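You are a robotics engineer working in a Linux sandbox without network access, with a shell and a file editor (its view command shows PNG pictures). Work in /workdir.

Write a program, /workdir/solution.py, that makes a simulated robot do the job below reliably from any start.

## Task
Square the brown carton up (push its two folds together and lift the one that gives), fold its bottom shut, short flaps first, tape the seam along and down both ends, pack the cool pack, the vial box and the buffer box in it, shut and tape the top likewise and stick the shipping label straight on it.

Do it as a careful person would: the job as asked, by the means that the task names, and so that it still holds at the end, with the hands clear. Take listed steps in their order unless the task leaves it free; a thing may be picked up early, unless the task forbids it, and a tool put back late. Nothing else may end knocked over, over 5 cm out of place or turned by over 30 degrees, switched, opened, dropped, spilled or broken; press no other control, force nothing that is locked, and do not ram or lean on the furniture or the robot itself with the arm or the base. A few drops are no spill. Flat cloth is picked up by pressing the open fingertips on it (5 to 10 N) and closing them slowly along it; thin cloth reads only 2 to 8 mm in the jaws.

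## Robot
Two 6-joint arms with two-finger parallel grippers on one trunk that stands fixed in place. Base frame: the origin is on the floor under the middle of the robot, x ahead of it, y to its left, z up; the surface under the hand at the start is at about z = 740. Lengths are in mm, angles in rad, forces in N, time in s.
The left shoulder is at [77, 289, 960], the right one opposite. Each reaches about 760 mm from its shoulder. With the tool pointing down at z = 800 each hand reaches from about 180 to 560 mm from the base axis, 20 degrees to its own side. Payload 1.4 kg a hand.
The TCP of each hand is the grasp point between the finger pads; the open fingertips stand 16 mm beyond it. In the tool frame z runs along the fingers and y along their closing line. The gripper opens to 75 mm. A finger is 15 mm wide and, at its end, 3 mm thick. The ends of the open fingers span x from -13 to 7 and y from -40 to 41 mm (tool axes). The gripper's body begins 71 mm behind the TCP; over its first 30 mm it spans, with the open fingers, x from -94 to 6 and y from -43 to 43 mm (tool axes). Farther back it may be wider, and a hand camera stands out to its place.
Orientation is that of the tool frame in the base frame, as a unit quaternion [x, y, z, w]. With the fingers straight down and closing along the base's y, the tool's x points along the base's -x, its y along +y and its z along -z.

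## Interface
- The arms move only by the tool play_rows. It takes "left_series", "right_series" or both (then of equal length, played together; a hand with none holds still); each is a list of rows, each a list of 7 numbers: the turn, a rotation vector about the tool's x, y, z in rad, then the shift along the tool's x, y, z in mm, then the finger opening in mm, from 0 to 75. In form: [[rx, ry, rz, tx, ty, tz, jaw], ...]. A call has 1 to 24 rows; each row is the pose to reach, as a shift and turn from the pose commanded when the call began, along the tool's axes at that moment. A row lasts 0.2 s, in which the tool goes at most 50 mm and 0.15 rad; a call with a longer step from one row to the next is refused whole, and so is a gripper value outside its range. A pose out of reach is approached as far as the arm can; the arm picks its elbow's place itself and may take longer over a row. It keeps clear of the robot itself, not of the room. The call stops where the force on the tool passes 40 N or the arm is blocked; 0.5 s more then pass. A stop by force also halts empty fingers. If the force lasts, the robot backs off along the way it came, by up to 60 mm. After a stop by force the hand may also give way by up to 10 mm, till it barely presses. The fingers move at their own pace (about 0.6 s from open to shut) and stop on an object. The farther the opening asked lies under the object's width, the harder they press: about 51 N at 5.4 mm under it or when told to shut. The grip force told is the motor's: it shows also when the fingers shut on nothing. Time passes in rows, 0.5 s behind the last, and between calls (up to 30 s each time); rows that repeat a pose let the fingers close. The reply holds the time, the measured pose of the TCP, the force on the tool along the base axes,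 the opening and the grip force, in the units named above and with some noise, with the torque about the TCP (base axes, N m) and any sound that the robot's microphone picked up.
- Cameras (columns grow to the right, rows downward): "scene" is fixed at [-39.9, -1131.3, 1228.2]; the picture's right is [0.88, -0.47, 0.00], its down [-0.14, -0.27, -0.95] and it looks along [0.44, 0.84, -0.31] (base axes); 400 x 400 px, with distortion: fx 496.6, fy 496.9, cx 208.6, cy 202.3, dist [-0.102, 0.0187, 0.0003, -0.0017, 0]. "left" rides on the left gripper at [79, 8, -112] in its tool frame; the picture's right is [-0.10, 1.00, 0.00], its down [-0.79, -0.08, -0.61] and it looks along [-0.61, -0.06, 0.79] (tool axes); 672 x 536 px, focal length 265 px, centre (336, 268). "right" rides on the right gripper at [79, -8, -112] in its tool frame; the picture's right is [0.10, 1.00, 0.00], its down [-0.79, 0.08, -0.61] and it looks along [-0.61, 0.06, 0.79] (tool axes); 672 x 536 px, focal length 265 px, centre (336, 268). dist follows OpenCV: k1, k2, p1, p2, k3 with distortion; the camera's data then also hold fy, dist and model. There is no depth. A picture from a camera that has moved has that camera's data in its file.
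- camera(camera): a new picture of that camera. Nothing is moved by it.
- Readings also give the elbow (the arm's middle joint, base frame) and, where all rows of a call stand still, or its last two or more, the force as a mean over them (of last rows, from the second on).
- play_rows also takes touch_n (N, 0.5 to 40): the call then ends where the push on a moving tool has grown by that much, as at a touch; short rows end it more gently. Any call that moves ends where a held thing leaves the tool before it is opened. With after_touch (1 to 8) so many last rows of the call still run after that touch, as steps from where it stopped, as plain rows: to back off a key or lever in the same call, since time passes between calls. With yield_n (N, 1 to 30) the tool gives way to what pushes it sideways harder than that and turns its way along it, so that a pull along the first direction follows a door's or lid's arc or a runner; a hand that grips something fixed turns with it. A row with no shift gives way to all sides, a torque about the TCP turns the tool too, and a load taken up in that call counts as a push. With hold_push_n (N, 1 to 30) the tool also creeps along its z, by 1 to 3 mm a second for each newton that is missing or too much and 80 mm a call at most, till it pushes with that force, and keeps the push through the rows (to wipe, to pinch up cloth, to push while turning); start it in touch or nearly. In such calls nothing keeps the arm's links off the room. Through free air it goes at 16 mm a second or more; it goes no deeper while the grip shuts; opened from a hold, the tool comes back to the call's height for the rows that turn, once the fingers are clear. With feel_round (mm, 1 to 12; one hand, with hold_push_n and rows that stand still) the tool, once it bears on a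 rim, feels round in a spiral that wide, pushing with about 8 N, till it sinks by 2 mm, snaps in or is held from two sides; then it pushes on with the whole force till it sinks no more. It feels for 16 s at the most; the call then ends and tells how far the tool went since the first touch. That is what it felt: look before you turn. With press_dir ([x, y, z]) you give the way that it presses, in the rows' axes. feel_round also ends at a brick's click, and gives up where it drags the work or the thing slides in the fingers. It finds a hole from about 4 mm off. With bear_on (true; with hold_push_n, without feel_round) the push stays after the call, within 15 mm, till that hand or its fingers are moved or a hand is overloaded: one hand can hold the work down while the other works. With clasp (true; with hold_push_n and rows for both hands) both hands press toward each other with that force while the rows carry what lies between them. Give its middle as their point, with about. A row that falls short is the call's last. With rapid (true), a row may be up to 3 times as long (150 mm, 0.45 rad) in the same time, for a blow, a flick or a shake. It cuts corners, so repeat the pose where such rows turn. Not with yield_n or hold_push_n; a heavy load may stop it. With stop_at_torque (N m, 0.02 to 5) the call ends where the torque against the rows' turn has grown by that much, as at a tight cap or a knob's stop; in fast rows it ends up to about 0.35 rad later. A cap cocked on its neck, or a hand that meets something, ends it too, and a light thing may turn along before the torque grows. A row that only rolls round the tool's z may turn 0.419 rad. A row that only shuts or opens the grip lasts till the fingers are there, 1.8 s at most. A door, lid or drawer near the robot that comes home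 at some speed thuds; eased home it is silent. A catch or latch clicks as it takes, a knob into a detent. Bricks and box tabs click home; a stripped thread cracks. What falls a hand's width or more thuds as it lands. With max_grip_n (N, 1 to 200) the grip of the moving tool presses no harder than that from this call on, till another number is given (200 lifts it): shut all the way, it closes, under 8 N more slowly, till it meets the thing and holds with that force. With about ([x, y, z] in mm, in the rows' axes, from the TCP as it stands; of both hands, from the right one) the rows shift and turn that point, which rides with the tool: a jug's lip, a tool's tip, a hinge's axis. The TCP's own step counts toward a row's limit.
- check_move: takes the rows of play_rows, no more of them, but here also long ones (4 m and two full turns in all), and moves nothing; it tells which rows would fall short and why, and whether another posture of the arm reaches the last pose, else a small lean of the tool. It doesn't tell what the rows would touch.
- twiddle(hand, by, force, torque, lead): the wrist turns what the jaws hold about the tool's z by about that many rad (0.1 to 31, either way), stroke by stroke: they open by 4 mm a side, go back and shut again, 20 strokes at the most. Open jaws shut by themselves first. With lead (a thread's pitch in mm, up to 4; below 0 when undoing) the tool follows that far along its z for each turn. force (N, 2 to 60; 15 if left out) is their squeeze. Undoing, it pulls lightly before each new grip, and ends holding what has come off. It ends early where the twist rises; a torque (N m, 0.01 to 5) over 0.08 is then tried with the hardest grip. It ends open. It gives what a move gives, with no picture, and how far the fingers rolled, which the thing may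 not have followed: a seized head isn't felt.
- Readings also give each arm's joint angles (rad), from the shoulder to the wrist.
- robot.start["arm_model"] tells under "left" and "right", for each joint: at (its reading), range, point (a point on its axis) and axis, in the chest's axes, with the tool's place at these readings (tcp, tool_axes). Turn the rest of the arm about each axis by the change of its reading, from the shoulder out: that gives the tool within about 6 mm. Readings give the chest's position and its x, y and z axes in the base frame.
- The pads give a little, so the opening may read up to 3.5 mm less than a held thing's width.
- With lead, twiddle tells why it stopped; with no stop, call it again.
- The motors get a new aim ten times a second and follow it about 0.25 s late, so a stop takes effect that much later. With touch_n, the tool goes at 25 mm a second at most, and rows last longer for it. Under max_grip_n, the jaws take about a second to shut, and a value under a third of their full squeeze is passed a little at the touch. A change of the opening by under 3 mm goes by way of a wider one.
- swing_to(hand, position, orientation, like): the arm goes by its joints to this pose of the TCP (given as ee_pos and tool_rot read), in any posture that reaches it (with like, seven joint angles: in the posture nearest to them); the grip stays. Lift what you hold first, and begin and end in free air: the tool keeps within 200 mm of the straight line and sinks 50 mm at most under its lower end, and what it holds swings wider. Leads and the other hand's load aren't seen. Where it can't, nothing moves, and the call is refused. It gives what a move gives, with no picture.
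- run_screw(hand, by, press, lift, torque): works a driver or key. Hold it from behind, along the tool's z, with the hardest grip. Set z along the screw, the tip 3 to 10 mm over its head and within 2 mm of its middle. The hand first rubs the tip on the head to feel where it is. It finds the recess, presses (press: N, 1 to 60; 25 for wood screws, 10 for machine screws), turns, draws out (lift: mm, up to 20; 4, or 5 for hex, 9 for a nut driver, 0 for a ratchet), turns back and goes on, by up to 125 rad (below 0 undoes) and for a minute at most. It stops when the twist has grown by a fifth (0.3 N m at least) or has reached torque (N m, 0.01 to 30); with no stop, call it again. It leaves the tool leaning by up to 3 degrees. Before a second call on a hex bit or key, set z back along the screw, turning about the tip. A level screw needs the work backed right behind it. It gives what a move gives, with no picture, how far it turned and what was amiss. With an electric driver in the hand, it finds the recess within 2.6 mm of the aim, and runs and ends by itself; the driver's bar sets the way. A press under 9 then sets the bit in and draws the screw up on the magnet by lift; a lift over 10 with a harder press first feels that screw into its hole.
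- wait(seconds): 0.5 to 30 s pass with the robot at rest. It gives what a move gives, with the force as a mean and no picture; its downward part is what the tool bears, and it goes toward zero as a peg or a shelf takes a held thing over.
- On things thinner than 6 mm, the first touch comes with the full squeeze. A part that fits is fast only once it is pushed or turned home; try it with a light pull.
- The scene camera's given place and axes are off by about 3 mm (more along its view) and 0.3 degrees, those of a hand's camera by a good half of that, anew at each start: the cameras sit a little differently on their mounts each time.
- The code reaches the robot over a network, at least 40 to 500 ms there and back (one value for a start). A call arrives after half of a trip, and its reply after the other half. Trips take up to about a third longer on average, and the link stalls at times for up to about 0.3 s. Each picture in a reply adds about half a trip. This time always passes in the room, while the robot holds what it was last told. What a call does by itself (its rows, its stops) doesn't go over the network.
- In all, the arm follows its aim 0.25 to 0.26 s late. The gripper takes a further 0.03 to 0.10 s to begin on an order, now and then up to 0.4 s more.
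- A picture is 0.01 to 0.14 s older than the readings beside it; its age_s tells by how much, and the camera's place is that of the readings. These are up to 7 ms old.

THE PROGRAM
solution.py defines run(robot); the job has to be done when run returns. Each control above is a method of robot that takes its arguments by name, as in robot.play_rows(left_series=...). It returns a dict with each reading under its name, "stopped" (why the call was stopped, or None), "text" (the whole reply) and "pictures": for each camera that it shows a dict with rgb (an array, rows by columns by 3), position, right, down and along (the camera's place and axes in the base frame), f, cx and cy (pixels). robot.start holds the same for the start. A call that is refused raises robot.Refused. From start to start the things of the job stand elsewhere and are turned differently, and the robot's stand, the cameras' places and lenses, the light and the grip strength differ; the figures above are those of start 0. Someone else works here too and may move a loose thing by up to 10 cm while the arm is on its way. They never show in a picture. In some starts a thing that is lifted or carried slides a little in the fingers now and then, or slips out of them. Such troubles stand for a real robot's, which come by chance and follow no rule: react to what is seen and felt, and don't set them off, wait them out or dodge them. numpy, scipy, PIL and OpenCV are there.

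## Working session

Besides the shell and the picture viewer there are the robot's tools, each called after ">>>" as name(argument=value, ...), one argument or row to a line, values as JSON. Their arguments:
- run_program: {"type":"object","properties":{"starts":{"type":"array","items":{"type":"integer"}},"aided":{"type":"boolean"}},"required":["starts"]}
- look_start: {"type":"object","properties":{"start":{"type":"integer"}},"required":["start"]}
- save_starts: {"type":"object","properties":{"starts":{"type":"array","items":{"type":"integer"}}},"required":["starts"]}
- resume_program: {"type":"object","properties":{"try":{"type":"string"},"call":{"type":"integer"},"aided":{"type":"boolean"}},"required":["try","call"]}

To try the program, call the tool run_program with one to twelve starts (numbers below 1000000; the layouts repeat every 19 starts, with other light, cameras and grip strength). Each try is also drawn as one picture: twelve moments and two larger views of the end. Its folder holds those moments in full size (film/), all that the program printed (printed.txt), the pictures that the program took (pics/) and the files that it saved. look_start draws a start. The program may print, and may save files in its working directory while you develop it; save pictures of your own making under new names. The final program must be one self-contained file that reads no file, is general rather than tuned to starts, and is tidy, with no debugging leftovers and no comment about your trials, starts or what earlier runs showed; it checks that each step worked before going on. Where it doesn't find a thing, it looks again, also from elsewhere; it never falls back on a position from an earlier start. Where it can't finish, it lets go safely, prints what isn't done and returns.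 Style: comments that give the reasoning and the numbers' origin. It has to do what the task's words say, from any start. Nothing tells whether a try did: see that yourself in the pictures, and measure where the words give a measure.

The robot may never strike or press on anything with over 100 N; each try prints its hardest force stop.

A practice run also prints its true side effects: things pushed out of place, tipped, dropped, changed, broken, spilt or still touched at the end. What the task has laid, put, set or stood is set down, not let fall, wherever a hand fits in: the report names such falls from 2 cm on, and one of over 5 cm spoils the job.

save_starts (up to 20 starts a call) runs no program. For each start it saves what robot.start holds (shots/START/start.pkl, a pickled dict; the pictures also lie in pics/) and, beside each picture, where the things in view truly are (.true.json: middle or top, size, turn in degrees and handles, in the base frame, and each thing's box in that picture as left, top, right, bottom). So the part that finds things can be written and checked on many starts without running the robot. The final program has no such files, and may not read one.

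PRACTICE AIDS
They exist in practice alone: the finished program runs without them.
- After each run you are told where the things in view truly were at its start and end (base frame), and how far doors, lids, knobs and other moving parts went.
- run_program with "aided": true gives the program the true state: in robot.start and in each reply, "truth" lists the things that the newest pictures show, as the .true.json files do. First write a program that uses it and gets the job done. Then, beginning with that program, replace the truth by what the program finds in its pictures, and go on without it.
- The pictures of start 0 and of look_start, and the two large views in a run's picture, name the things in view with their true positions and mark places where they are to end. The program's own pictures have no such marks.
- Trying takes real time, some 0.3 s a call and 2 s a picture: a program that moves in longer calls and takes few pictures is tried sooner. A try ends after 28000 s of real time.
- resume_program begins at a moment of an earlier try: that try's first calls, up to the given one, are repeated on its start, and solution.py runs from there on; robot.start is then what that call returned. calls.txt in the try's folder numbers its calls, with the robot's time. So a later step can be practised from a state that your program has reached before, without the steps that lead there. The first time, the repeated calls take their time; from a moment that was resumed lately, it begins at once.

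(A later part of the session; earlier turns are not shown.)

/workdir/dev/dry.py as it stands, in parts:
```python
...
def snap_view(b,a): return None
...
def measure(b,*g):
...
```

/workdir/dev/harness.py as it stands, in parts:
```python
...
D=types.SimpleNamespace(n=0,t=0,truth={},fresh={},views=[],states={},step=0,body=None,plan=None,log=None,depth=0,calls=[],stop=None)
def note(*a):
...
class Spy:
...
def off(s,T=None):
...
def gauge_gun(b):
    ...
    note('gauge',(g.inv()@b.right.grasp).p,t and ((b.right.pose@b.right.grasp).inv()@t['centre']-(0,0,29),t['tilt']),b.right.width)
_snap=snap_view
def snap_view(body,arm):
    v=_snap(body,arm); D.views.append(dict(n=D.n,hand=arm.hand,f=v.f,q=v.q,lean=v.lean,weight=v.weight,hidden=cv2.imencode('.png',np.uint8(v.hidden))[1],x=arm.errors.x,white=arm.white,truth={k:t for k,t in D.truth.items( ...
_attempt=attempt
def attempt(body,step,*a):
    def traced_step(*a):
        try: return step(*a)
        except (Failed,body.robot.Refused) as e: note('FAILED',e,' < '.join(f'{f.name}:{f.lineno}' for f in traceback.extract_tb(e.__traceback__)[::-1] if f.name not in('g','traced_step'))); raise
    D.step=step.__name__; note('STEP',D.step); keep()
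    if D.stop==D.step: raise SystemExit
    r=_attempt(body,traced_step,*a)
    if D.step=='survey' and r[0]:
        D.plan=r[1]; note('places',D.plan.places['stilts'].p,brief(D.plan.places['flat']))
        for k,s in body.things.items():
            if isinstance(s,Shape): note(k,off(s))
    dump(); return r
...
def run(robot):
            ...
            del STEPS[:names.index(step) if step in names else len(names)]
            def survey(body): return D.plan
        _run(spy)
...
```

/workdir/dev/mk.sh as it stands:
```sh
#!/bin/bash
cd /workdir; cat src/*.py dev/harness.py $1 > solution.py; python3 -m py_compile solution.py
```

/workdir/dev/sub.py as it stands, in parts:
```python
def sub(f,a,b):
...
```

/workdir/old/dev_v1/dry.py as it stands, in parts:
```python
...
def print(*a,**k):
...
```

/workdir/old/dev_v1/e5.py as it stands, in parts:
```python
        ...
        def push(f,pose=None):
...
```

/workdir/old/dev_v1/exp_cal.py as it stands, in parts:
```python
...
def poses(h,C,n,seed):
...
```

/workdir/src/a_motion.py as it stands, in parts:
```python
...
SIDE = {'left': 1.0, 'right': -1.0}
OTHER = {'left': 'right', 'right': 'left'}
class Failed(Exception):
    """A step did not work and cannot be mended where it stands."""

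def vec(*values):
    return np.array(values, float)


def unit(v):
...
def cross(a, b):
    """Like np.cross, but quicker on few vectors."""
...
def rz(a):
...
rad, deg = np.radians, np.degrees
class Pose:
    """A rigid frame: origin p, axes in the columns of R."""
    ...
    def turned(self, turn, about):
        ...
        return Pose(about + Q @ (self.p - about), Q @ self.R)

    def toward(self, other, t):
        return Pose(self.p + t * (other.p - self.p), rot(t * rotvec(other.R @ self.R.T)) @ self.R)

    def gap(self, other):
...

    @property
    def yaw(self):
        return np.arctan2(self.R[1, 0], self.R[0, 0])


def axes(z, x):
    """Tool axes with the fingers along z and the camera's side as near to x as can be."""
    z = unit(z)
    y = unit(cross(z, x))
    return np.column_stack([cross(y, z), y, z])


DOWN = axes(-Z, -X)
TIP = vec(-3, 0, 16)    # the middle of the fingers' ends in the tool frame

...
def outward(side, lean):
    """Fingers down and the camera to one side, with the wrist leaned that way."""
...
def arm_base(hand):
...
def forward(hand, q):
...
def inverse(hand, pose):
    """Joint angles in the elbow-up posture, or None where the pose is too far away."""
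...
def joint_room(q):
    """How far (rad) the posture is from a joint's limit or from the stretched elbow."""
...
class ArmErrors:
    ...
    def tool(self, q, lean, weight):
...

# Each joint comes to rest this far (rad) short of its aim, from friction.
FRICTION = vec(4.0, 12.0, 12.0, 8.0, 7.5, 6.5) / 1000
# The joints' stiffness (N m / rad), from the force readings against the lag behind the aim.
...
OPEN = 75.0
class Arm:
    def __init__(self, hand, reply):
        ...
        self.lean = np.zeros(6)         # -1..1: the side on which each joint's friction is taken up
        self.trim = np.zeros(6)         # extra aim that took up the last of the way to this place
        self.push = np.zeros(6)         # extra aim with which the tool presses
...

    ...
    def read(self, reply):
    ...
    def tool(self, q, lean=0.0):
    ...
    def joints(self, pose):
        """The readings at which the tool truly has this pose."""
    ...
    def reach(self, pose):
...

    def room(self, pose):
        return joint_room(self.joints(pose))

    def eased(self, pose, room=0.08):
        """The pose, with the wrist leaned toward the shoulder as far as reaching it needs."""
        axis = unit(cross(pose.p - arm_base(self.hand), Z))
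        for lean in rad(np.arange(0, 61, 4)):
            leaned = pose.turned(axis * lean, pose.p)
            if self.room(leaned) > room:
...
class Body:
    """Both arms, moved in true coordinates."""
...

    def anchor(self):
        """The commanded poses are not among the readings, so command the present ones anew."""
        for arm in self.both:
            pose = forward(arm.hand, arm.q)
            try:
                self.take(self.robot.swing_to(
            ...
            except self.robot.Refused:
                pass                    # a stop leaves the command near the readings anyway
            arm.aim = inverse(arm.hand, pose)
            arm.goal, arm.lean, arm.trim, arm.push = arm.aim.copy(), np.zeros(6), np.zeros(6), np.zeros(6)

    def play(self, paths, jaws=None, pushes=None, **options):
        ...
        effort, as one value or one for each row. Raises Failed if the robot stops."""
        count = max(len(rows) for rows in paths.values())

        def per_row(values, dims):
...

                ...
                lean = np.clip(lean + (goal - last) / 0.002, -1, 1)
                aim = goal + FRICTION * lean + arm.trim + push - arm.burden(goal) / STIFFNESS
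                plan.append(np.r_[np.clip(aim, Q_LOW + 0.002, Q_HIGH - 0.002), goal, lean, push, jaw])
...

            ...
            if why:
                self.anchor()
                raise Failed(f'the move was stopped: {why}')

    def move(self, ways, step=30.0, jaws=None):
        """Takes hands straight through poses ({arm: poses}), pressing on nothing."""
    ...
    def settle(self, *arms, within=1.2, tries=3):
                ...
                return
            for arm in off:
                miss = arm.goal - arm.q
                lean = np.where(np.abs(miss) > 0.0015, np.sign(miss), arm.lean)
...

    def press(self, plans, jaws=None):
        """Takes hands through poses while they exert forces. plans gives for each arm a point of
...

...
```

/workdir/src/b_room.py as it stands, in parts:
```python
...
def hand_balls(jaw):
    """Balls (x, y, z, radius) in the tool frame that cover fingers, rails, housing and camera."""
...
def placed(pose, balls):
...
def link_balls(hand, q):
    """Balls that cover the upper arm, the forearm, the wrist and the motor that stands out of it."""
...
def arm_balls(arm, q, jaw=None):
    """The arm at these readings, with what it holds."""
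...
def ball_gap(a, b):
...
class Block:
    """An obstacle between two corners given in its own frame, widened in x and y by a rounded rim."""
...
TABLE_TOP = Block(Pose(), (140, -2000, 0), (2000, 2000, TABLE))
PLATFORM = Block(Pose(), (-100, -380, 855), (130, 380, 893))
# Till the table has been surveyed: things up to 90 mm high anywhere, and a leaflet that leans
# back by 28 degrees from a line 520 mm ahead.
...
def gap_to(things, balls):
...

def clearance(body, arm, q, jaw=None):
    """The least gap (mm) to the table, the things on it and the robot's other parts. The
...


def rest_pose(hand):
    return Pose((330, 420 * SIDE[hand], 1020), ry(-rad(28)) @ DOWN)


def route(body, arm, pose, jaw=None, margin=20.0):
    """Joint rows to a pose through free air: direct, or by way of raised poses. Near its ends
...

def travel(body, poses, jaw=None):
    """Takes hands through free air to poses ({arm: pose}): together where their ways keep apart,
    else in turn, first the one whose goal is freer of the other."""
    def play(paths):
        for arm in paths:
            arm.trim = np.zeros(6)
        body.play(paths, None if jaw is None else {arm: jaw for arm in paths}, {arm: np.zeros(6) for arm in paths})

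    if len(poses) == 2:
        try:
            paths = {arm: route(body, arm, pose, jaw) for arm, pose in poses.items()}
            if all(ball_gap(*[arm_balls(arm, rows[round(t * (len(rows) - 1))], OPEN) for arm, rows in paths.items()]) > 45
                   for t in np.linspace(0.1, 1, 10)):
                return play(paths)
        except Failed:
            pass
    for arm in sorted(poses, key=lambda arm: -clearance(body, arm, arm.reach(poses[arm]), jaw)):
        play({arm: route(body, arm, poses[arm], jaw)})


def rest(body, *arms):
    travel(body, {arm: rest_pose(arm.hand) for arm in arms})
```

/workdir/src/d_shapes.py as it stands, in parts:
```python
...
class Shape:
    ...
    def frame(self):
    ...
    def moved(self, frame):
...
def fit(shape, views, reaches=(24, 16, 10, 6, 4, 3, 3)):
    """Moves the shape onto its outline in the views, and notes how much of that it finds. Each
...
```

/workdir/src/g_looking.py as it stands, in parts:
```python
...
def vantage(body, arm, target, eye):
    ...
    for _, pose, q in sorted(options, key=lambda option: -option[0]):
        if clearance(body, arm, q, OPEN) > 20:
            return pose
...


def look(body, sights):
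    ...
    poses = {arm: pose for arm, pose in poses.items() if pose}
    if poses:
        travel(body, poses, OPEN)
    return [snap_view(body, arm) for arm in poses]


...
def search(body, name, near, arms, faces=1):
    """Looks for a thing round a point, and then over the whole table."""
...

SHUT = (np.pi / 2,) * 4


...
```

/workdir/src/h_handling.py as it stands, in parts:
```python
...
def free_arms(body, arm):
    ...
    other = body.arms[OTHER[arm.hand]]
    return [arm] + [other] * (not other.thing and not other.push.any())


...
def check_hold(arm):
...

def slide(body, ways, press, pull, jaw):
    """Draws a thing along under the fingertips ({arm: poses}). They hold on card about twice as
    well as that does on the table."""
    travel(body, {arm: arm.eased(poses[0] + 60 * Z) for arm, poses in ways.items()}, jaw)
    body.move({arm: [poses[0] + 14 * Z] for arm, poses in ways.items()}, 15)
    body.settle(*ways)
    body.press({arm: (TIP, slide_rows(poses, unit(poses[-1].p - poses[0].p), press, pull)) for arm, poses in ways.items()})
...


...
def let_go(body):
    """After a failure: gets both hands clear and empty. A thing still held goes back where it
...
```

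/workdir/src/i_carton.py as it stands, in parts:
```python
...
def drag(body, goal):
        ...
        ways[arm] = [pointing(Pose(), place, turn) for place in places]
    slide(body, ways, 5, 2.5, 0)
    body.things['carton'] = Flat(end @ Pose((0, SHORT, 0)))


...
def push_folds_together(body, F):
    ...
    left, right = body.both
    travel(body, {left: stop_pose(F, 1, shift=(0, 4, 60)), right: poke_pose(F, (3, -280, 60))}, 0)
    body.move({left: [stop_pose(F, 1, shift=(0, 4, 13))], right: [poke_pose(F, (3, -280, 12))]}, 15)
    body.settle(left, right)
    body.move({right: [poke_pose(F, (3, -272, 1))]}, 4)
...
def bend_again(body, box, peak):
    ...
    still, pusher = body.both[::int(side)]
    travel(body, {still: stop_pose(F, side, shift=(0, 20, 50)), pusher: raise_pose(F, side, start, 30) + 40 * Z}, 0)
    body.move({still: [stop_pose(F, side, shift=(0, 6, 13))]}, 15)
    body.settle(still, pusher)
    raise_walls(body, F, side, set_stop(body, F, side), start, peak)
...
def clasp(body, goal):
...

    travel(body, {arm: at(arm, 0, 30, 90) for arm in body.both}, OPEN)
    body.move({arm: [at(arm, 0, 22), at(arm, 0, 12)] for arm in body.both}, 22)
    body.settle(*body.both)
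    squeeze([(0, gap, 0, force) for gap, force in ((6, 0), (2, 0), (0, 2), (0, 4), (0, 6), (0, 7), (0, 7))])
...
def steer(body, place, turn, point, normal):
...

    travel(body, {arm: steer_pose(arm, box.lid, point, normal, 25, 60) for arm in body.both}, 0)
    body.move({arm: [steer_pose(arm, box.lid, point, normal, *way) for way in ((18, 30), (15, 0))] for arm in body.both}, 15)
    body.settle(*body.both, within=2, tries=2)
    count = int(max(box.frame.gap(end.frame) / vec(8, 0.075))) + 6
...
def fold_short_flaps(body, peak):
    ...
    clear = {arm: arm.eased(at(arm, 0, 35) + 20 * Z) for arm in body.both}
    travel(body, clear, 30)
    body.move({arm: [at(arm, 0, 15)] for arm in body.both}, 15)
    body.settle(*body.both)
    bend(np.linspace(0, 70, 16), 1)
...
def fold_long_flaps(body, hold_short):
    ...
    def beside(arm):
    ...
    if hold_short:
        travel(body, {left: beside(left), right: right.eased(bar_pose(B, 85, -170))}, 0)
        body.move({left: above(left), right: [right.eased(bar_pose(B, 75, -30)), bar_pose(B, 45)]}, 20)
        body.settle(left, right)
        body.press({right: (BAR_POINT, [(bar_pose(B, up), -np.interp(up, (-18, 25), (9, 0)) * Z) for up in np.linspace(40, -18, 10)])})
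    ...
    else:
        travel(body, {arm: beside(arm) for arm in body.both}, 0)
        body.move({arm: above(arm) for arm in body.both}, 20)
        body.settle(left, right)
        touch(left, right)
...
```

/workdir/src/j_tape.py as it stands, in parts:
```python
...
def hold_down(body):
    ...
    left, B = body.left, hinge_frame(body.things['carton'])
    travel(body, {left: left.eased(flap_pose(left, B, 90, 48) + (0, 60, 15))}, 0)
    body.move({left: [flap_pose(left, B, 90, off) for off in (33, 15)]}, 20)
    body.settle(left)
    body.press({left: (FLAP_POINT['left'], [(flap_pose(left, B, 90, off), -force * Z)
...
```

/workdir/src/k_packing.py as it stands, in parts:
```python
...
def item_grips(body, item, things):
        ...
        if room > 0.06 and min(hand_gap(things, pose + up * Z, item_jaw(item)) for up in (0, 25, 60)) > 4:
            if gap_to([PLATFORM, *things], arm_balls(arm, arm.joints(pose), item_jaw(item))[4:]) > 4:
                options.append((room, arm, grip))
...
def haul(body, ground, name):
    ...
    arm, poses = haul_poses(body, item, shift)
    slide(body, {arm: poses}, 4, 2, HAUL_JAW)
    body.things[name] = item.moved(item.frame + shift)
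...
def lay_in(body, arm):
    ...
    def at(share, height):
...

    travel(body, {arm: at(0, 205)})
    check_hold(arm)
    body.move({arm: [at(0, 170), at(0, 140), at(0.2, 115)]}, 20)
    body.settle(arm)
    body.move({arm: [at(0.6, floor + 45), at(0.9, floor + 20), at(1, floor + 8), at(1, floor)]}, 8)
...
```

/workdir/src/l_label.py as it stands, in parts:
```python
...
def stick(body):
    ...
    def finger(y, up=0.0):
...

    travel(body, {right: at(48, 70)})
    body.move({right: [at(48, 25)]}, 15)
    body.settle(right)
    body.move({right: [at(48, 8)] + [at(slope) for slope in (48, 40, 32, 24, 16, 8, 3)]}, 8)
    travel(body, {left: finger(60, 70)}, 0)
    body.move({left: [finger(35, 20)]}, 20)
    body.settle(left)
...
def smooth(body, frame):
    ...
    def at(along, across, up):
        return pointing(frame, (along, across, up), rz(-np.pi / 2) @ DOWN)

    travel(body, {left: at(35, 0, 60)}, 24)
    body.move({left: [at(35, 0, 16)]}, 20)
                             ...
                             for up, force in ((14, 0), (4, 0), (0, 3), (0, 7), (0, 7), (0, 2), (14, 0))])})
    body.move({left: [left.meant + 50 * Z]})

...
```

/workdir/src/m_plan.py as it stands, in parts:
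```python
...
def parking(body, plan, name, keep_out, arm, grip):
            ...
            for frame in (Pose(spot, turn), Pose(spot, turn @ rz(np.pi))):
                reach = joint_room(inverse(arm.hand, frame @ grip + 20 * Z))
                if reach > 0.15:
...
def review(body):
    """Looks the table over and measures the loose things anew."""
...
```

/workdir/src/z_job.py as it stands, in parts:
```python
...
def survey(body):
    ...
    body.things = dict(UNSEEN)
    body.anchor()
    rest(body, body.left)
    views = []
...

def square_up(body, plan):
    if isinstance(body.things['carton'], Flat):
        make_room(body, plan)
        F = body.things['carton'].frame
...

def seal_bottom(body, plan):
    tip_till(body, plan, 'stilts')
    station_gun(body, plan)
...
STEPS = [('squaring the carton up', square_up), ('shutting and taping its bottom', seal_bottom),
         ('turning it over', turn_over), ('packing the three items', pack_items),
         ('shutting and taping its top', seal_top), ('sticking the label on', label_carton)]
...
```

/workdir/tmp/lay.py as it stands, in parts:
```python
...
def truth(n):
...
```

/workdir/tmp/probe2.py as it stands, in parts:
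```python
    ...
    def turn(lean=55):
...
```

```bash
cd /workdir && cat dev/dry.py
```

```text
"""dry.py LAYOUTS: the whole job on an ideal robot with ideal sight"""
exec(open('/workdir/dev/data.py').read())
import __main__
class Fake:
    class Refused(Exception): pass
    def __init__(s,start):
        s.d={k:v for k,v in start.items() if k not in('pictures','call','truth')}; s.d['stopped']=None; s.start=dict(s.d); s.d['t']=0
        s.P={h:forward(h,np.delete(s.d[h+'_joint angles'],2)) for h in SIDE}; s.low=9
    def put(s,h,P):
        q=inverse(h,P); assert joint_room(q)>-0.01,(h,P.p); s.P[h]=P; s.d[h+'_joint angles']=np.insert(q,2,0).tolist()
        if joint_room(q)<.03: note('tight',h,P.p,'%.3f'%joint_room(q))
    def play_rows(s,**k):
        for h in SIDE:
            rows=k.get(h+'_series')
            if rows is None: continue
            assert 1<=len(rows)<=24; P0=last=s.P[h]
            for r in rows:
                P=P0@Pose(r[3:6],rot(r[:3])); g=last.gap(P); assert g[0]<=50 and g[1]<=.15 and 0<=r[6]<=75,(g,r); s.put(h,P); last=P
            a=D.body.arms[h]; near=[t for t in D.body.things.values() if hasattr(t,'width') and t.gap(np.r_[last.p-12*Z,0][None])<12]
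            s.d[h+'_width']=max(rows[-1][6],a.thing.width if a.thing else near[0].width if near else 0); m=len(rows)
        s.d['t']+=.2*m+.8; return dict(s.d)
    def swing_to(s,hand,position,orientation,like=None): s.put(hand,Pose(position,Rotation.from_quat(orientation).as_matrix())); return dict(s.d)
def snap_view(b,a): return None
def nearest(*a): return []
def refind(b,name,*a): return b.things[name]
def measure(b,*g):
    b.things['carton']=box=g[0]; view_box(b,b.both); box.x[2]=wrap(box.x[2],np.pi); return box,[]
def gauge_gun(b): pass
def seen_inside(b,name,arm):
    box=b.things['carton']; assert look(b,{arm:(box.middle.p,box.frame@(-15,30*arm.side,370))}); return True
tapes=iter([(0,1),(1,0),(1,1)]*2)
def taped_halves(b,v): return next(tapes)
labels=iter([0,1])
def stuck_label(b): box=measure(b,b.things['carton'])[0]; return box.lid@Pose((LABEL_X,0,0),rz(np.pi/2)) if next(labels) else None
_pft=push_folds_together
def push_folds_together(b,F):
    try: _pft(b,F)
    except Failed as e:
        if 'give' not in str(e): raise
    return LEFT_FOLD
def dump(): pass
def keep(): pass
ims=[]
exec(open('/workdir/tmp/draw.py').read())
for n in map(int,sys.argv[1:]):
    x,S,lf,g=pickle.load(open(f'/workdir/tmp/W_{n}.pkl','rb')); start=pickle.load(open(f'/workdir/runs/{RUNS[n]}_start{n}/log.pkl','rb'))[0]
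    for k in ITEMS: S[k]=Item(S[k].frame,k)
    tapes=iter([(0,1),(1,0),(1,1)]*2); labels=iter([0,1]); im=ground_image(g); t0=time.time()
    def survey(b):
        for h in x: b.arms[h].errors.x=x[h].copy()
        b.things={{'flat':'carton','gun':'tape gun'}.get(k,k):s for k,s in S.items()}|{'leaflet':lf or UNSEEN['leaflet']}
        for k,s in b.things.items(): drawthing(im,k,s,1)
        rest(b,*b.both); return Plan(b,g)
    _mr=make_room
    def make_room(b,p):
        _mr(b,p)
        for k,s in b.things.items(): drawthing(im,k,s,3)
        for q in px(p.zone[p.zone[:,2]-p.zone[:,3]<TABLE+45,:3]): im[q[1],q[0]]=(0,160,0)
        if os.environ.get('ROOM'): raise SystemExit
    D.n=0; D.log=open(f'/workdir/tmp/dry_{n}.txt','w'); spy=Spy(Fake(start)); body=D.body=_Body(spy); Body=lambda r:body
    print(n,end=' ',flush=True)
    try: _run(spy)
    except SystemExit: pass
    make_room=_mr; print('   sim %.0f calls %d cpu %.0f'%(D.t,D.n,time.time()-t0),D.plan.places['stilts'].p); cv2.putText(im,str(n),(5,20),0,.7,(0,0,0),2); ims.append(im)
save(ims,min(3,len(ims)),f=os.environ.get('OUT','/workdir/tmp/m.png'),scale=.75)
```

```bash
cd /workdir && cat > tmp/e1.py <<'E'
import sys; sys.path.insert(0,'/workdir/dev')
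from sub import sub
A='src/a_motion.py'; B='src/b_room.py'; G='src/g_looking.py'; H='src/h_handling.py'
sub(A,"""# Each joint comes to rest this far (rad) short of its aim, from friction.
""","""# Each joint comes to rest about this far (rad) short of its aim, from friction.
""")
sub(A,"""        self.trim = np.zeros(6)         # extra""","""        self.friction = FRICTION.copy()
        self.adrift = True              # whether the commanded pose is unknown
        self.trim = np.zeros(6)         # extra""")
sub(A,"""    def room(self, pose):
        return joint_room(self.joints(pose))

    def eased(self, pose, room=0.08):
        \"\"\"The pose, with the wrist leaned toward the shoulder as far as reaching it needs.\"\"\"
        axis = unit(cross(pose.p - arm_base(self.hand), Z))
        for lean in rad(np.arange(0, 61, 4)):
""","""    @property
    def busy(self):
        return bool(self.thing) or self.push.any()

    def room(self, pose):
        \"\"\"How far (rad) a pose is within reach; 150 mm to the robot's body count as 1 rad.\"\"\"
        q = self.joints(pose)
        return -1.0 if q is None else min(joint_room(q), trunk_gap(self.hand, q) / 150)

    def eased(self, pose, room=0.08):
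        \"\"\"The pose, with the wrist leaned toward the shoulder, or away from it, as far as reaching it needs.\"\"\"
        axis = unit(cross(pose.p - arm_base(self.hand), Z))
        for lean in rad(sorted(range(-40, 61, 4), key=lambda lean: abs(lean - 1))):
""")
sub(A,"""    def anchor(self):
        \"\"\"The commanded poses are not among the readings, so command the present ones anew.\"\"\"
        for arm in self.both:
            pose = forward(arm.hand, arm.q)
""","""    def anchor(self, *arms):
        \"\"\"The commanded poses are not among the readings, so command the present ones anew.\"\"\"
        for arm in arms:
            pose, arm.adrift = forward(arm.hand, arm.q), False
""")
sub(A,"""                pass                    # a stop leaves the command near the readings anyway
""","""                arm.adrift = True       # too near the robot's own parts: try again before the next move
""")
sub(A,"""        count = max(len(rows) for rows in paths.values())
""","""        self.anchor(*[arm for arm in paths if arm.adrift])
        count = max(len(rows) for rows in paths.values())
""")
sub(A,"aim = goal + FRICTION * lean","aim = goal + arm.friction * lean")
sub(A,"""                self.anchor()
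                raise Failed(f'the move""","""                self.anchor(*self.both)
                raise Failed(f'the move""")
a=open('/workdir/'+A).read(); i=a.index("            for arm in off:\n                miss"); j=a.index("    def press(self")
a=a[:i]+'''            turned = {}
            for arm in off:
                miss = (arm.goal - arm.q) * (np.abs(arm.goal - arm.q) > 0.0015)
                turned[arm] = miss * arm.lean < -0.001
                arm.lean = np.where(miss, np.sign(miss), arm.lean)
                # No more than friction and weight can explain, in case the hand is not free after all.
                arm.trim = np.clip(arm.trim + miss, -0.04, 0.04)
            self.play({arm: [arm.goal] * 2 for arm in off})
            for arm in off:     # a joint that has turned back is now off by twice the error in its friction
                friction = np.clip(arm.friction + 0.4 * turned[arm] * (arm.goal - arm.q) * arm.lean, FRICTION / 4, 2 * FRICTION)
                arm.trim, arm.friction = arm.trim + (arm.friction - friction) * arm.lean, friction
        if any(arm.pose.gap(arm.meant)[0] > 12 for arm in arms):
            self.anchor(*arms)
            raise Failed('a hand does not get to its place')

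'''+a[j:]
open('/workdir/'+A,'w').write(a)

sub(B,"""PLATFORM = Block(Pose(), (-100, -380, 855), (130, 380, 893))
""","""# The robot's body and the arms' feet, as far out as check_move refuses to go.
TRUNK = [Block(Pose(), (-100, -440, 0), (165, 440, 872))] + [Block(Pose(), (60, y, 0), (60, y, 1000), 60) for y in (-300, 300)]
""")
a=open('/workdir/'+B).read(); i=a.index("def clearance("); j=a.index("def rest_pose")
a=a[:i]+'''def guarded_balls(hand, q):
    """The arm as the robot's guard sees it: by its readings, and with the fingers open."""
    return np.vstack([link_balls(hand, q), placed(forward(hand, q), hand_balls(OPEN))])


def trunk_gap(hand, q):
    return gap_to(TRUNK, guarded_balls(hand, q)[10:])


def arms_gap(joints):
    """The gap (mm) between the arms at these readings ({arm: q}). The guard stops them at 22 mm or less."""
    return ball_gap(*[np.vstack([guarded_balls(arm.hand, q), placed(arm.tool(q), arm.held)]) for arm, q in joints.items()])


def clearance(body, arm, q, jaw=None, alone=False):
    """The least gap (mm) to the table, the things on it, the robot's body and, unless alone, its other arm."""
    other = body.arms[OTHER[arm.hand]]
    return min(gap_to([TABLE_TOP, *body.things.values()], arm_balls(arm, q, jaw)[4:]), trunk_gap(arm.hand, q),
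               1000 if alone else arms_gap({arm: q, other: other.goal}) - 22)


'''+a[j:]
i=a.index("def travel("); j=a.index("def rest(body")
a=a[:i]+'''def travel(body, poses, jaw=None):
    """Takes hands through free air to poses ({arm: pose}): together where their ways keep apart,
    else in turn. An idle arm that is in the way goes to its rest."""
    def play(paths, jaw):
        for arm in paths:
            arm.trim = np.zeros(6)
        body.play(paths, None if jaw is None else {arm: jaw for arm in paths}, {arm: np.zeros(6) for arm in paths})

    def free_route(arm):
        other = body.arms[OTHER[arm.hand]]
        try:
            rows = route(body, arm, poses[arm], jaw)
        except Failed:
            return None
        return rows if arms_gap({arm: rows[-1], other: other.goal}) > 30 else None

    paths = {arm: free_route(arm) for arm in poses}
    if len(poses) == 2 and all(paths.values()) and all(
            arms_gap({arm: rows[round(t * (len(rows) - 1))] for arm, rows in paths.items()}) > 40 for t in np.linspace(0.05, 1, 15)):
        return play(paths, jaw)
    first, *second = sorted(poses, key=lambda arm: not paths[arm])
    other = body.arms[OTHER[first.hand]]
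    if not paths[first] and not other.busy:
        play({other: route(body, other, rest_pose(other.hand))}, None)
    play({first: paths[first] or route(body, first, poses[first], jaw)}, jaw)
    if second:
        play({other: route(body, other, poses[other], jaw)}, jaw)


'''+a[j:]
open('/workdir/'+B,'w').write(a)

sub(G,"if clearance(body, arm, q, OPEN) > 20:","if clearance(body, arm, q, OPEN, alone=not body.arms[OTHER[arm.hand]].busy) > 20:")
sub(G,"""    if poses:
        travel(body, poses, OPEN)
    return [snap_view(body, arm) for arm in poses]
""","""    together = len(poses) == 2 and arms_gap({arm: arm.reach(pose) for arm, pose in poses.items()}) > 45
    views = []
    for group in [poses] if together else [{arm: pose} for arm, pose in poses.items()]:
        travel(body, group, OPEN)
        views += [snap_view(body, arm) for arm in group]
    return views
""")
sub(H,"[other] * (not other.thing and not other.push.any())","[other] * (not other.busy)")
sub('src/k_packing.py',"gap_to([PLATFORM, *things], arm_balls","gap_to(things, arm_balls")
sub('src/z_job.py',"    body.anchor()\n","")
sub('src/m_plan.py',"reach = joint_room(inverse(arm.hand, frame @ grip + 20 * Z))","reach = arm.room(frame @ grip + 10 * Z)")
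sub('dev/dry.py',"            a=D.body.arms[h]; near","""                if trunk_gap(h,inverse(h,P))<8: note('TRUNK',h,P.p,'%.0f'%trunk_gap(h,inverse(h,P)))
                Q.setdefault(h,[]).append(inverse(h,P))
            a=D.body.arms[h]; near""")
sub('dev/dry.py',"        for h in SIDE:\n            rows=k","        Q={}\n        for h in SIDE:\n            rows=k")
sub('dev/dry.py',"        s.d['t']+=.2*m","""        g=min(ball_gap(*[guarded_balls(h,Q[h][i] if h in Q else inverse(h,s.P[h])) for h in SIDE]) for i in range(m))
        if g<22: note('ARMS %.0f'%g)
        s.d['t']+=.2*m""")
E
python3 tmp/e1.py && grep -n "PLATFORM\|anchor" src/*.py; (timeout 280 python3 dev/dry.py 7 6 2>&1 | tail -30) & (OUT=tmp/m2.png timeout 280 python3 dev/dry.py 11 3 2>&1 | tail); wait; grep -n -B1 "TRUNK\|ARMS\|tight\|FAILED" tmp/dry_7.txt | cut -c1-150 | head -60
```

```text
src/a_motion.py:360:    def anchor(self, *arms):
src/a_motion.py:376:        self.anchor(*[arm for arm in paths if arm.adrift])
src/a_motion.py:424:                self.anchor(*self.both)
src/a_motion.py:452:            self.anchor(*arms)
         ~~~~^^^^^
  File "<string>", line 2612, in run
  File "<string>", line 2714, in attempt
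  File "<string>", line 2596, in attempt
  File "<string>", line 2710, in traced_step
  File "<string>", line 2565, in label_carton
  File "/workdir/dev/dry.py", line 39, in stuck_label
    def stuck_label(b): box=measure(b,b.things['carton'])[0]; return box.lid@Pose((LABEL_X,0,0),rz(np.pi/2)) if next(labels) else None
                                                                                                                ~~~~^^^^^^^^
StopIteration
7 The carton is packed, taped and labelled.
   sim 1110 calls 478 cpu 48 [388.   0. 740.]
6 The carton is packed, taped and labelled.
   sim 1144 calls 501 cpu 40 [388.   0. 740.]
24-#96 t208  > fold_long_flaps  False
25:#97 t213    ARMS 15
26:#98 t215    ARMS 11
27:#99 t216    ARMS 15
28:#100 t217    ARMS 11
29:#101 t218    ARMS 11
30:#102 t220    ARMS -0
31:#103 t222    ARMS -6
32:#104 t223    ARMS 0
33:#105 t224    ARMS 2
34:#106 t226    ARMS 2
35:#107 t227    ARMS 5
36:#108 t229    ARMS 7
37:#109 t230    ARMS 1
38:#110 t232    ARMS 10
--
67-#300 t696  > fold_long_flaps  True
68:#301 t701    ARMS 12
69:#302 t704    ARMS 10
70:#303 t705    ARMS 13
71:#304 t706    ARMS 10
72:#305 t707    ARMS -7
73:#306 t710    ARMS -9
74:#307 t712    ARMS 2
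75:#308 t713    ARMS -3
76:#309 t715    ARMS -11
77:#310 t716    ARMS -23
78:#311 t717    ARMS -27
79:#312 t718    ARMS -21
80:#315 t735    ARMS 9
81:#316 t737    ARMS 9
82:#317 t738    ARMS 10
83:#318 t739    ARMS 9
84:#319 t740    ARMS -0
85:#320 t742    ARMS 3
86:#321 t744    ARMS 2
87:#322 t745    ARMS 7
88:#323 t746    ARMS 6
89:#324 t747    ARMS 7
90:#325 t749    ARMS 7
91:#326 t750    ARMS 5
92:#327 t752    ARMS 3
93:#328 t754    ARMS 8
--
107-#430 t1002  > stick 
108:#437 t1018    ARMS 21
109:#438 t1019    ARMS 18
110:#440 t1022    ARMS 18
111:#441 t1023    ARMS 5
112:#442 t1026    ARMS 7
113:#443 t1028    ARMS 11
```

```bash
cd /workdir && grep -n "TRUNK\|tight\|FAILED" tmp/dry_11.txt tmp/dry_6.txt tmp/dry_7.txt | cut -c1-250 | head -30; grep -v ARMS tmp/dry_11.txt | cut -c1-150 | head -40
```

```text
tmp/dry_11.txt:17:#41 t76    TRUNK right [ 264.  -420.4  777.6] 7
tmp/dry_11.txt:18:#41 t76    TRUNK right [ 263.9 -420.4  767.6] -1
tmp/dry_11.txt:19:#42 t78    TRUNK right [ 263.9 -420.4  767.6] -1
tmp/dry_11.txt:20:#42 t78    TRUNK right [ 263.9 -420.4  767.6] -1
tmp/dry_11.txt:21:#42 t78    TRUNK right [ 263.9 -420.4  767.6] -1
tmp/dry_11.txt:22:#42 t78    TRUNK right [ 263.9 -420.4  767.6] -1
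tmp/dry_11.txt:23:#42 t78    TRUNK right [ 263.9 -420.4  767.6] -1
tmp/dry_11.txt:124:#486 t1115  FAILED the left arm does not reach [359. -15. 926.] reach:295 < line:338 < move:429 < smooth:2257 < label_carton:2574
#0 t0  STEP survey
#3 t3  places [388.   0. 740.] [363. -85. 740.]@0
#3 t3  carton [329.   19.9] -0.1° s0.99
#3 t3  tape gun [ 340.2 -399.1] 5.0° s0.97
#3 t3  label [ 547.6 -296. ] -21.8° s0.98
#3 t3  cool pack [329.9 329.6] 94.0° s0.00
#3 t3  vial box [241.4 210.6] 77.3° s0.00
#3 t3  buffer box [511.8 -84.9] 69.5° s0.00
#3 t3  STEP square_up
#3 t3  > haul   buffer box
#12 t21  = haul True
#12 t21  > pick  buffer box right [ 0.  0. 32.]@180 66.0 25
#20 t35  = pick True
#20 t35  > put  right [ 394. -500.  740.]@0 66.0
#26 t46  > drag  [363. -85. 740.]@0
#36 t69  > pick  tape gun right [-76. -18.  28.]@180 60.0
#41 t76    TRUNK right [ 264.  -420.4  777.6] 7
#41 t76    TRUNK right [ 263.9 -420.4  767.6] -1
#42 t78    TRUNK right [ 263.9 -420.4  767.6] -1
#42 t78    TRUNK right [ 263.9 -420.4  767.6] -1
#42 t78    TRUNK right [ 263.9 -420.4  767.6] -1
#42 t78    TRUNK right [ 263.9 -420.4  767.6] -1
#42 t78    TRUNK right [ 263.9 -420.4  767.6] -1
#45 t83  = pick True
#45 t83  > put  right [ 305. -445.  740.]@55 60.0
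#52 t95  > haul   vial box
#61 t113  = haul True
#61 t113  > pick  vial box left [ 0.  0. 42.]@180 72.0 25
#70 t127  = pick True
#70 t127  > put  left [454. 328. 740.]@-45 72.0
#76 t141  > review 
#84 t164  > push_folds_together  [363. -10. 740.]@-0
#99 t191  = push_folds_together 96.43228043336778
#99 t191  > raise_walls  [363. -10. 740.]@-0 1 111.5 15 150
#109 t223  STEP seal_bottom
#109 t223  > clasp 
#121 t254  > fold_short_flaps  152
#131 t275  > fold_long_flaps  False
#147 t303  > tape_half 
#147 t303    > pick  tape gun right [-38. -18.  28.]@0 60.0
```

```bash
cd /workdir && cat tmp/lay.py | head -20; python3 - <<'E'
import sys; sys.path.insert(0,'tmp'); sys.path.insert(0,'dev')
exec(open('tmp/lay.py').read().split("if __name__")[0])
for n in range(19):
    T=truth(n); T={t['name']:t for t in T} if isinstance(T,list) else T
    print(n,*['%s %s %s|'%(k[:6],T[k]['centre'][:2],T[k].get('yaw')) for k in ('red tape gun','brown carton','shipping label','cool pack','vial box','buffer box') if k in T])
E
```

```text
exec(open('/workdir/dev/data.py').read())
import json
def truth(n):
    T={}
    for f in sorted(glob.glob(f'/workdir/shots/{n}/pics/*.true.json')):
        d=json.load(open(f)); d=d if isinstance(d,list) else d.get('things',d)
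        for t in d: T[t['name']]=t
    return T
if __name__=='__main__':
    T=truth(7)
    for k,t in T.items(): print(k,{a:b for a,b in t.items() if a not in('name','box')})
0 brown  [466.0, -112.0] -85.0| shippi [686.0, -386.0] -78.0| cool p [443.0, 202.0] 0.0| vial b [301.0, 139.0] 96.0| buffer [496.0, 102.0] -125.0|
1 brown  [388.0, -58.0] -71.0| shippi [612.0, -324.0] -90.0| cool p [566.0, 289.0] 1.0| vial b [351.0, 140.0] -13.0| buffer [521.0, 178.0] -118.0|
2 brown  [365.0, 75.0] -90.0| shippi [550.0, -225.0] -90.0| cool p [351.0, 405.0] 39.0| vial b [320.0, 260.0] -2.0| buffer [423.0, 245.0] -100.0|
3 red ta [439.0, -451.0] 10.0| brown  [415.0, -25.0] -90.0| shippi [600.0, -325.0] -90.0| cool p [505.0, 304.0] -60.0| vial b [415.0, 123.0] 2.0| buffer [621.0, 170.0] -95.0|
4 brown  [328.0, -5.0] -59.0| shippi [559.0, -269.0] -93.0| cool p [499.0, 390.0] -15.0| vial b [318.0, 234.0] 121.0| buffer [530.0, 56.0] 2.0|
5 brown  [450.0, -10.0] -88.0| shippi [650.0, -275.0] -90.0| cool p [457.0, 330.0] -12.0| vial b [437.0, 212.0] -17.0| buffer [648.0, 206.0] -141.0|
6 red ta [337.0, -520.0] 0.0| brown  [365.0, -142.0] -105.0| shippi [538.0, -436.0] -101.0| cool p [276.0, 215.0] 59.0| vial b [282.0, 71.0] 60.0| buffer [427.0, 134.0] 61.0|
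7 red ta [439.0, -351.0] 10.0| brown  [415.0, 75.0] -90.0| shippi [600.0, -225.0] -90.0| cool p [554.0, 380.0] 157.0| vial b [370.0, 260.0] -2.0| buffer [502.0, 255.0] -47.0|
8 red ta [427.0, -278.0] 12.0| brown  [470.0, 58.0] -99.0| shippi [642.0, -241.0] -82.0| cool p [601.0, 330.0] 84.0| vial b [384.0, 228.0] -180.0| buffer [500.0, 381.0] 89.0|
9 red ta [383.0, -373.0] 5.0| brown  [383.0, -23.0] -117.0| shippi [600.0, -295.0] -101.0| cool p [440.0, 337.0] -68.0| vial b [306.0, 315.0] -119.0| buffer [402.0, 186.0] -163.0|
10 brown  [467.0, -68.0] -68.0| shippi [700.0, -329.0] -106.0| cool p [454.0, 350.0] 169.0| vial b [449.0, 132.0] 132.0| buffer [587.0, 269.0] 32.0|
11 red ta [339.0, -401.0] 5.0| brown  [326.0, 18.0] -90.0| shippi [546.0, -297.0] -112.0| cool p [325.0, 331.0] 95.0| vial b [238.0, 208.0] -103.0| buffer [509.0, -86.0] -110.0|
12 brown  [355.0, -95.0] -86.0| shippi [635.0, -395.0] -101.0| cool p [411.0, 135.0] -164.0| vial b [534.0, 123.0] 83.0| buffer [374.0, 248.0] -18.0|
13 red ta [486.0, -410.0] 8.0| brown  [487.0, -41.0] -93.0| shippi [697.0, -350.0] -123.0| cool p [504.0, 305.0] -142.0| vial b [403.0, 155.0] -135.0| buffer [676.0, -153.0] 75.0|
14 brown  [445.0, 120.0] -88.0| shippi [493.0, -216.0] -111.0| cool p [386.0, 321.0] -14.0| vial b [267.0, 296.0] 81.0| buffer [544.0, 335.0] 97.0|
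15 brown  [372.0, -136.0] -69.0| shippi [568.0, -421.0] -88.0| cool p [387.0, 201.0] -125.0| vial b [321.0, 57.0] -23.0| buffer [508.0, 124.0] 127.0|
16 red ta [480.0, -413.0] 14.0| brown  [427.0, -33.0] -91.0| shippi [680.0, -328.0] -94.0| cool p [492.0, 188.0] -75.0| vial b [369.0, 183.0] 97.0| buffer [597.0, 214.0] -46.0|
17 brown  [393.0, -149.0] -77.0| shippi [538.0, -459.0] -87.0| cool p [232.0, 78.0] 159.0| vial b [474.0, 169.0] 21.0| buffer [362.0, 43.0] -100.0|
18 red ta [391.0, -361.0] 4.0| shippi [596.0, -311.0] -57.0| cool p [370.0, 245.0] -133.0| vial b [511.0, 230.0] -157.0| buffer [479.0, 85.0] 167.0|
```

```bash
cd /workdir && cat > tmp/e2.py <<'E'
import sys; sys.path.insert(0,'/workdir/dev')
from sub import sub
G='src/g_looking.py'; H='src/h_handling.py'; I='src/i_carton.py'; J='src/j_tape.py'; K='src/k_packing.py'; L='src/l_label.py'; Z='src/z_job.py'
sub(G,"""SHUT = (np.pi / 2,) * 4
""",'''def confirm(body, name, *arms):
    """A last look from where the hands wait: someone may have moved the thing since it was measured."""
    thing = body.things[name]
    seen = fit(thing.moved(thing.frame), [snap_view(body, arm) for arm in arms], (24, 16, 10, 6, 4, 3))
    if seen.support < 0.3 or seen.frame.gap(thing.frame)[0] > 14:
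        raise Moved(f'the {name} is not where it was')


SHUT = (np.pi / 2,) * 4
''')
sub('src/a_motion.py','''

def vec(*values):''','''

class Moved(Failed):
    """A thing is no longer where it was measured."""


def vec(*values):''')
sub(H,"def slide(body, ways, press, pull, jaw):","def slide(body, name, ways, press, pull, jaw):")
sub(H,"""ways.items()}, jaw)
""","""ways.items()}, jaw)
    confirm(body, name, *ways)
""")
sub(I,"slide(body, ways, 5","slide(body, 'carton', ways, 5")
sub(K,"slide(body, {arm","slide(body, name, {arm")
sub(I,"""(3, -280, 60))}, 0)
""","""(3, -280, 60))}, 0)
    confirm(body, 'carton', left, right)
""")
sub(I,"""+ 40 * Z}, 0)
""","""+ 40 * Z}, 0)
    confirm(body, 'carton', still, pusher)
""")
sub(I,"""for arm in body.both}, OPEN)
""","""for arm in body.both}, OPEN)
    confirm(body, 'carton', *body.both)
""")
sub(I,"""25, 60) for arm in body.both}, 0)
""","""25, 60) for arm in body.both}, 0)
    confirm(body, 'carton', *body.both)
""")
sub(I,"""    travel(body, clear, 30)
""","""    travel(body, clear, 30)
    confirm(body, 'carton', *body.both)
""")
sub(I,"""85, -170))}, 0)
""","""85, -170))}, 0)
        confirm(body, 'carton', left, right)
""")
sub(I,"""beside(arm) for arm in body.both}, 0)
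""","""beside(arm) for arm in body.both}, 0)
        confirm(body, 'carton', left, right)
""")
sub(J,"""(0, 60, 15))}, 0)
""","""(0, 60, 15))}, 0)
    confirm(body, 'carton', left)
""")
sub(K,"""    travel(body, {arm: at(0, 205)})
    check_hold(arm)
""","""    travel(body, {arm: at(0, 205)})
    check_hold(arm)
    confirm(body, 'carton', arm)
""")
sub(L,"""    travel(body, {right: at(48, 70)})
""","""    travel(body, {right: at(48, 70)})
    confirm(body, 'carton', right)
""")
sub(L,"rz(-np.pi / 2) @ DOWN)","rz(-np.pi / 2) @ outward(1, 20))")
sub(L,"body.move({left: [left.meant + 50 * Z]})","body.move({left: [left.eased(left.meant + 50 * Z)]})")
sub(L,"travel(body, {left: at(35, 0, 60)}, 24)","travel(body, {left: left.eased(at(35, 0, 60))}, 24)")
sub(L,"""    travel(body, {left: finger(60, 70)}, 0)
""","""    body.play({left: route(body, left, finger(60, 70), 0)}, {left: 0})
""")
sub('dev/harness.py',"_snap=snap_view\n","""def confirm(body,name,*arms):
    t=body.things[name]; vs=[snap_view(body,a) for a in arms]; o=[]
    for v in [vs]+[[v] for v in vs]*(len(vs)>1):
        s=fit(t.moved(t.frame),v,(24,16,10,6,4,3)); o.append('s%.2f %s %.1f°'%(s.support,(s.frame.p-t.frame.p)[:2],deg(s.x[2]-t.x[2])))
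    note('confirm',name,*o,'||',off(t).split('|')[-1][:26])
    m=__import__('re').search(r'err \\[(.*?)\\]',off(t))
    if m and np.hypot(*map(float,m.group(1).split()[:2]))>20: raise Moved('truth says moved')
_snap=snap_view
""")
sub('dev/dry.py',"def gauge_gun(b): pass","def gauge_gun(b): pass\ndef confirm(*a): pass")
sub(Z,'''def square_up(body, plan):
    if isinstance(body.things['carton'], Flat):
''','''def square_up(body, plan, again):
    if isinstance(body.things['carton'], Flat):
        if again:
            review(body)
''')
sub(Z,"def seal_bottom(body, plan):\n","def seal_bottom(body, plan, again):\n    if again:\n        measure(body, body.things['carton'])\n")
for f in 'turn_over pack_items seal_top label_carton return_gun'.split(): sub(Z,f"def {f}(body, plan):",f"def {f}(body, plan, again):")
sub(Z,"def survey(body):","def survey(body, plan, again):")
a=open('/workdir/'+Z).read(); i=a.index("def attempt(")
a=a[:i]+'''def attempt(body, step, plan):
    """Tries a step till it has failed three times, getting the hands clear in between. A thing
    that someone has moved counts less. Returns whether it worked, and its result."""
    troubles = 0
    while troubles < 3:
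        try:
            return True, step(body, plan, troubles > 0)
        except (Failed, body.robot.Refused) as why:
            print('Trouble:', why)
            troubles += 0.4 if isinstance(why, Moved) else 1
        get_clear(body)
    return False, None


def get_clear(body):
    for _ in range(3):
        try:
            return let_go(body)
        except (Failed, body.robot.Refused) as why:
            print('Trouble in getting clear:', why)


def run(robot):
    body = Body(robot)
    left_over = [name for name, _ in STEPS]
    surveyed, plan = attempt(body, survey, None)
    if surveyed:
        for name, step in STEPS:
            if not attempt(body, step, plan)[0]:
                break
            left_over.remove(name)
        if not attempt(body, return_gun, plan)[0]:
            left_over.append('putting the tape gun back')
    get_clear(body)
    print('Not done: ' + '; '.join(left_over) if left_over else 'The carton is packed, taped and labelled.')
'''
open('/workdir/'+Z,'w').write(a)
sub('dev/harness.py',"def survey(body): return D.plan","def survey(*a): return D.plan")
sub('dev/dry.py',"def survey(b):","def survey(b,*a):")
E
python3 tmp/e2.py && (timeout 280 python3 dev/dry.py 7 2>&1 | tail -30) & (sleep 2; OUT=tmp/m2.png timeout 280 python3 dev/dry.py 11 2>&1 | tail); wait; grep -n "TRUNK\|tight\|FAILED" tmp/dry_7.txt; bash dev/mk.sh
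```

```text
7 The carton is packed, taped and labelled.
   sim 1108 calls 478 cpu 53 [388.   0. 740.]
11 The carton is packed, taped and labelled.
   sim 1156 calls 508 cpu 57 [388.   0. 740.]
```

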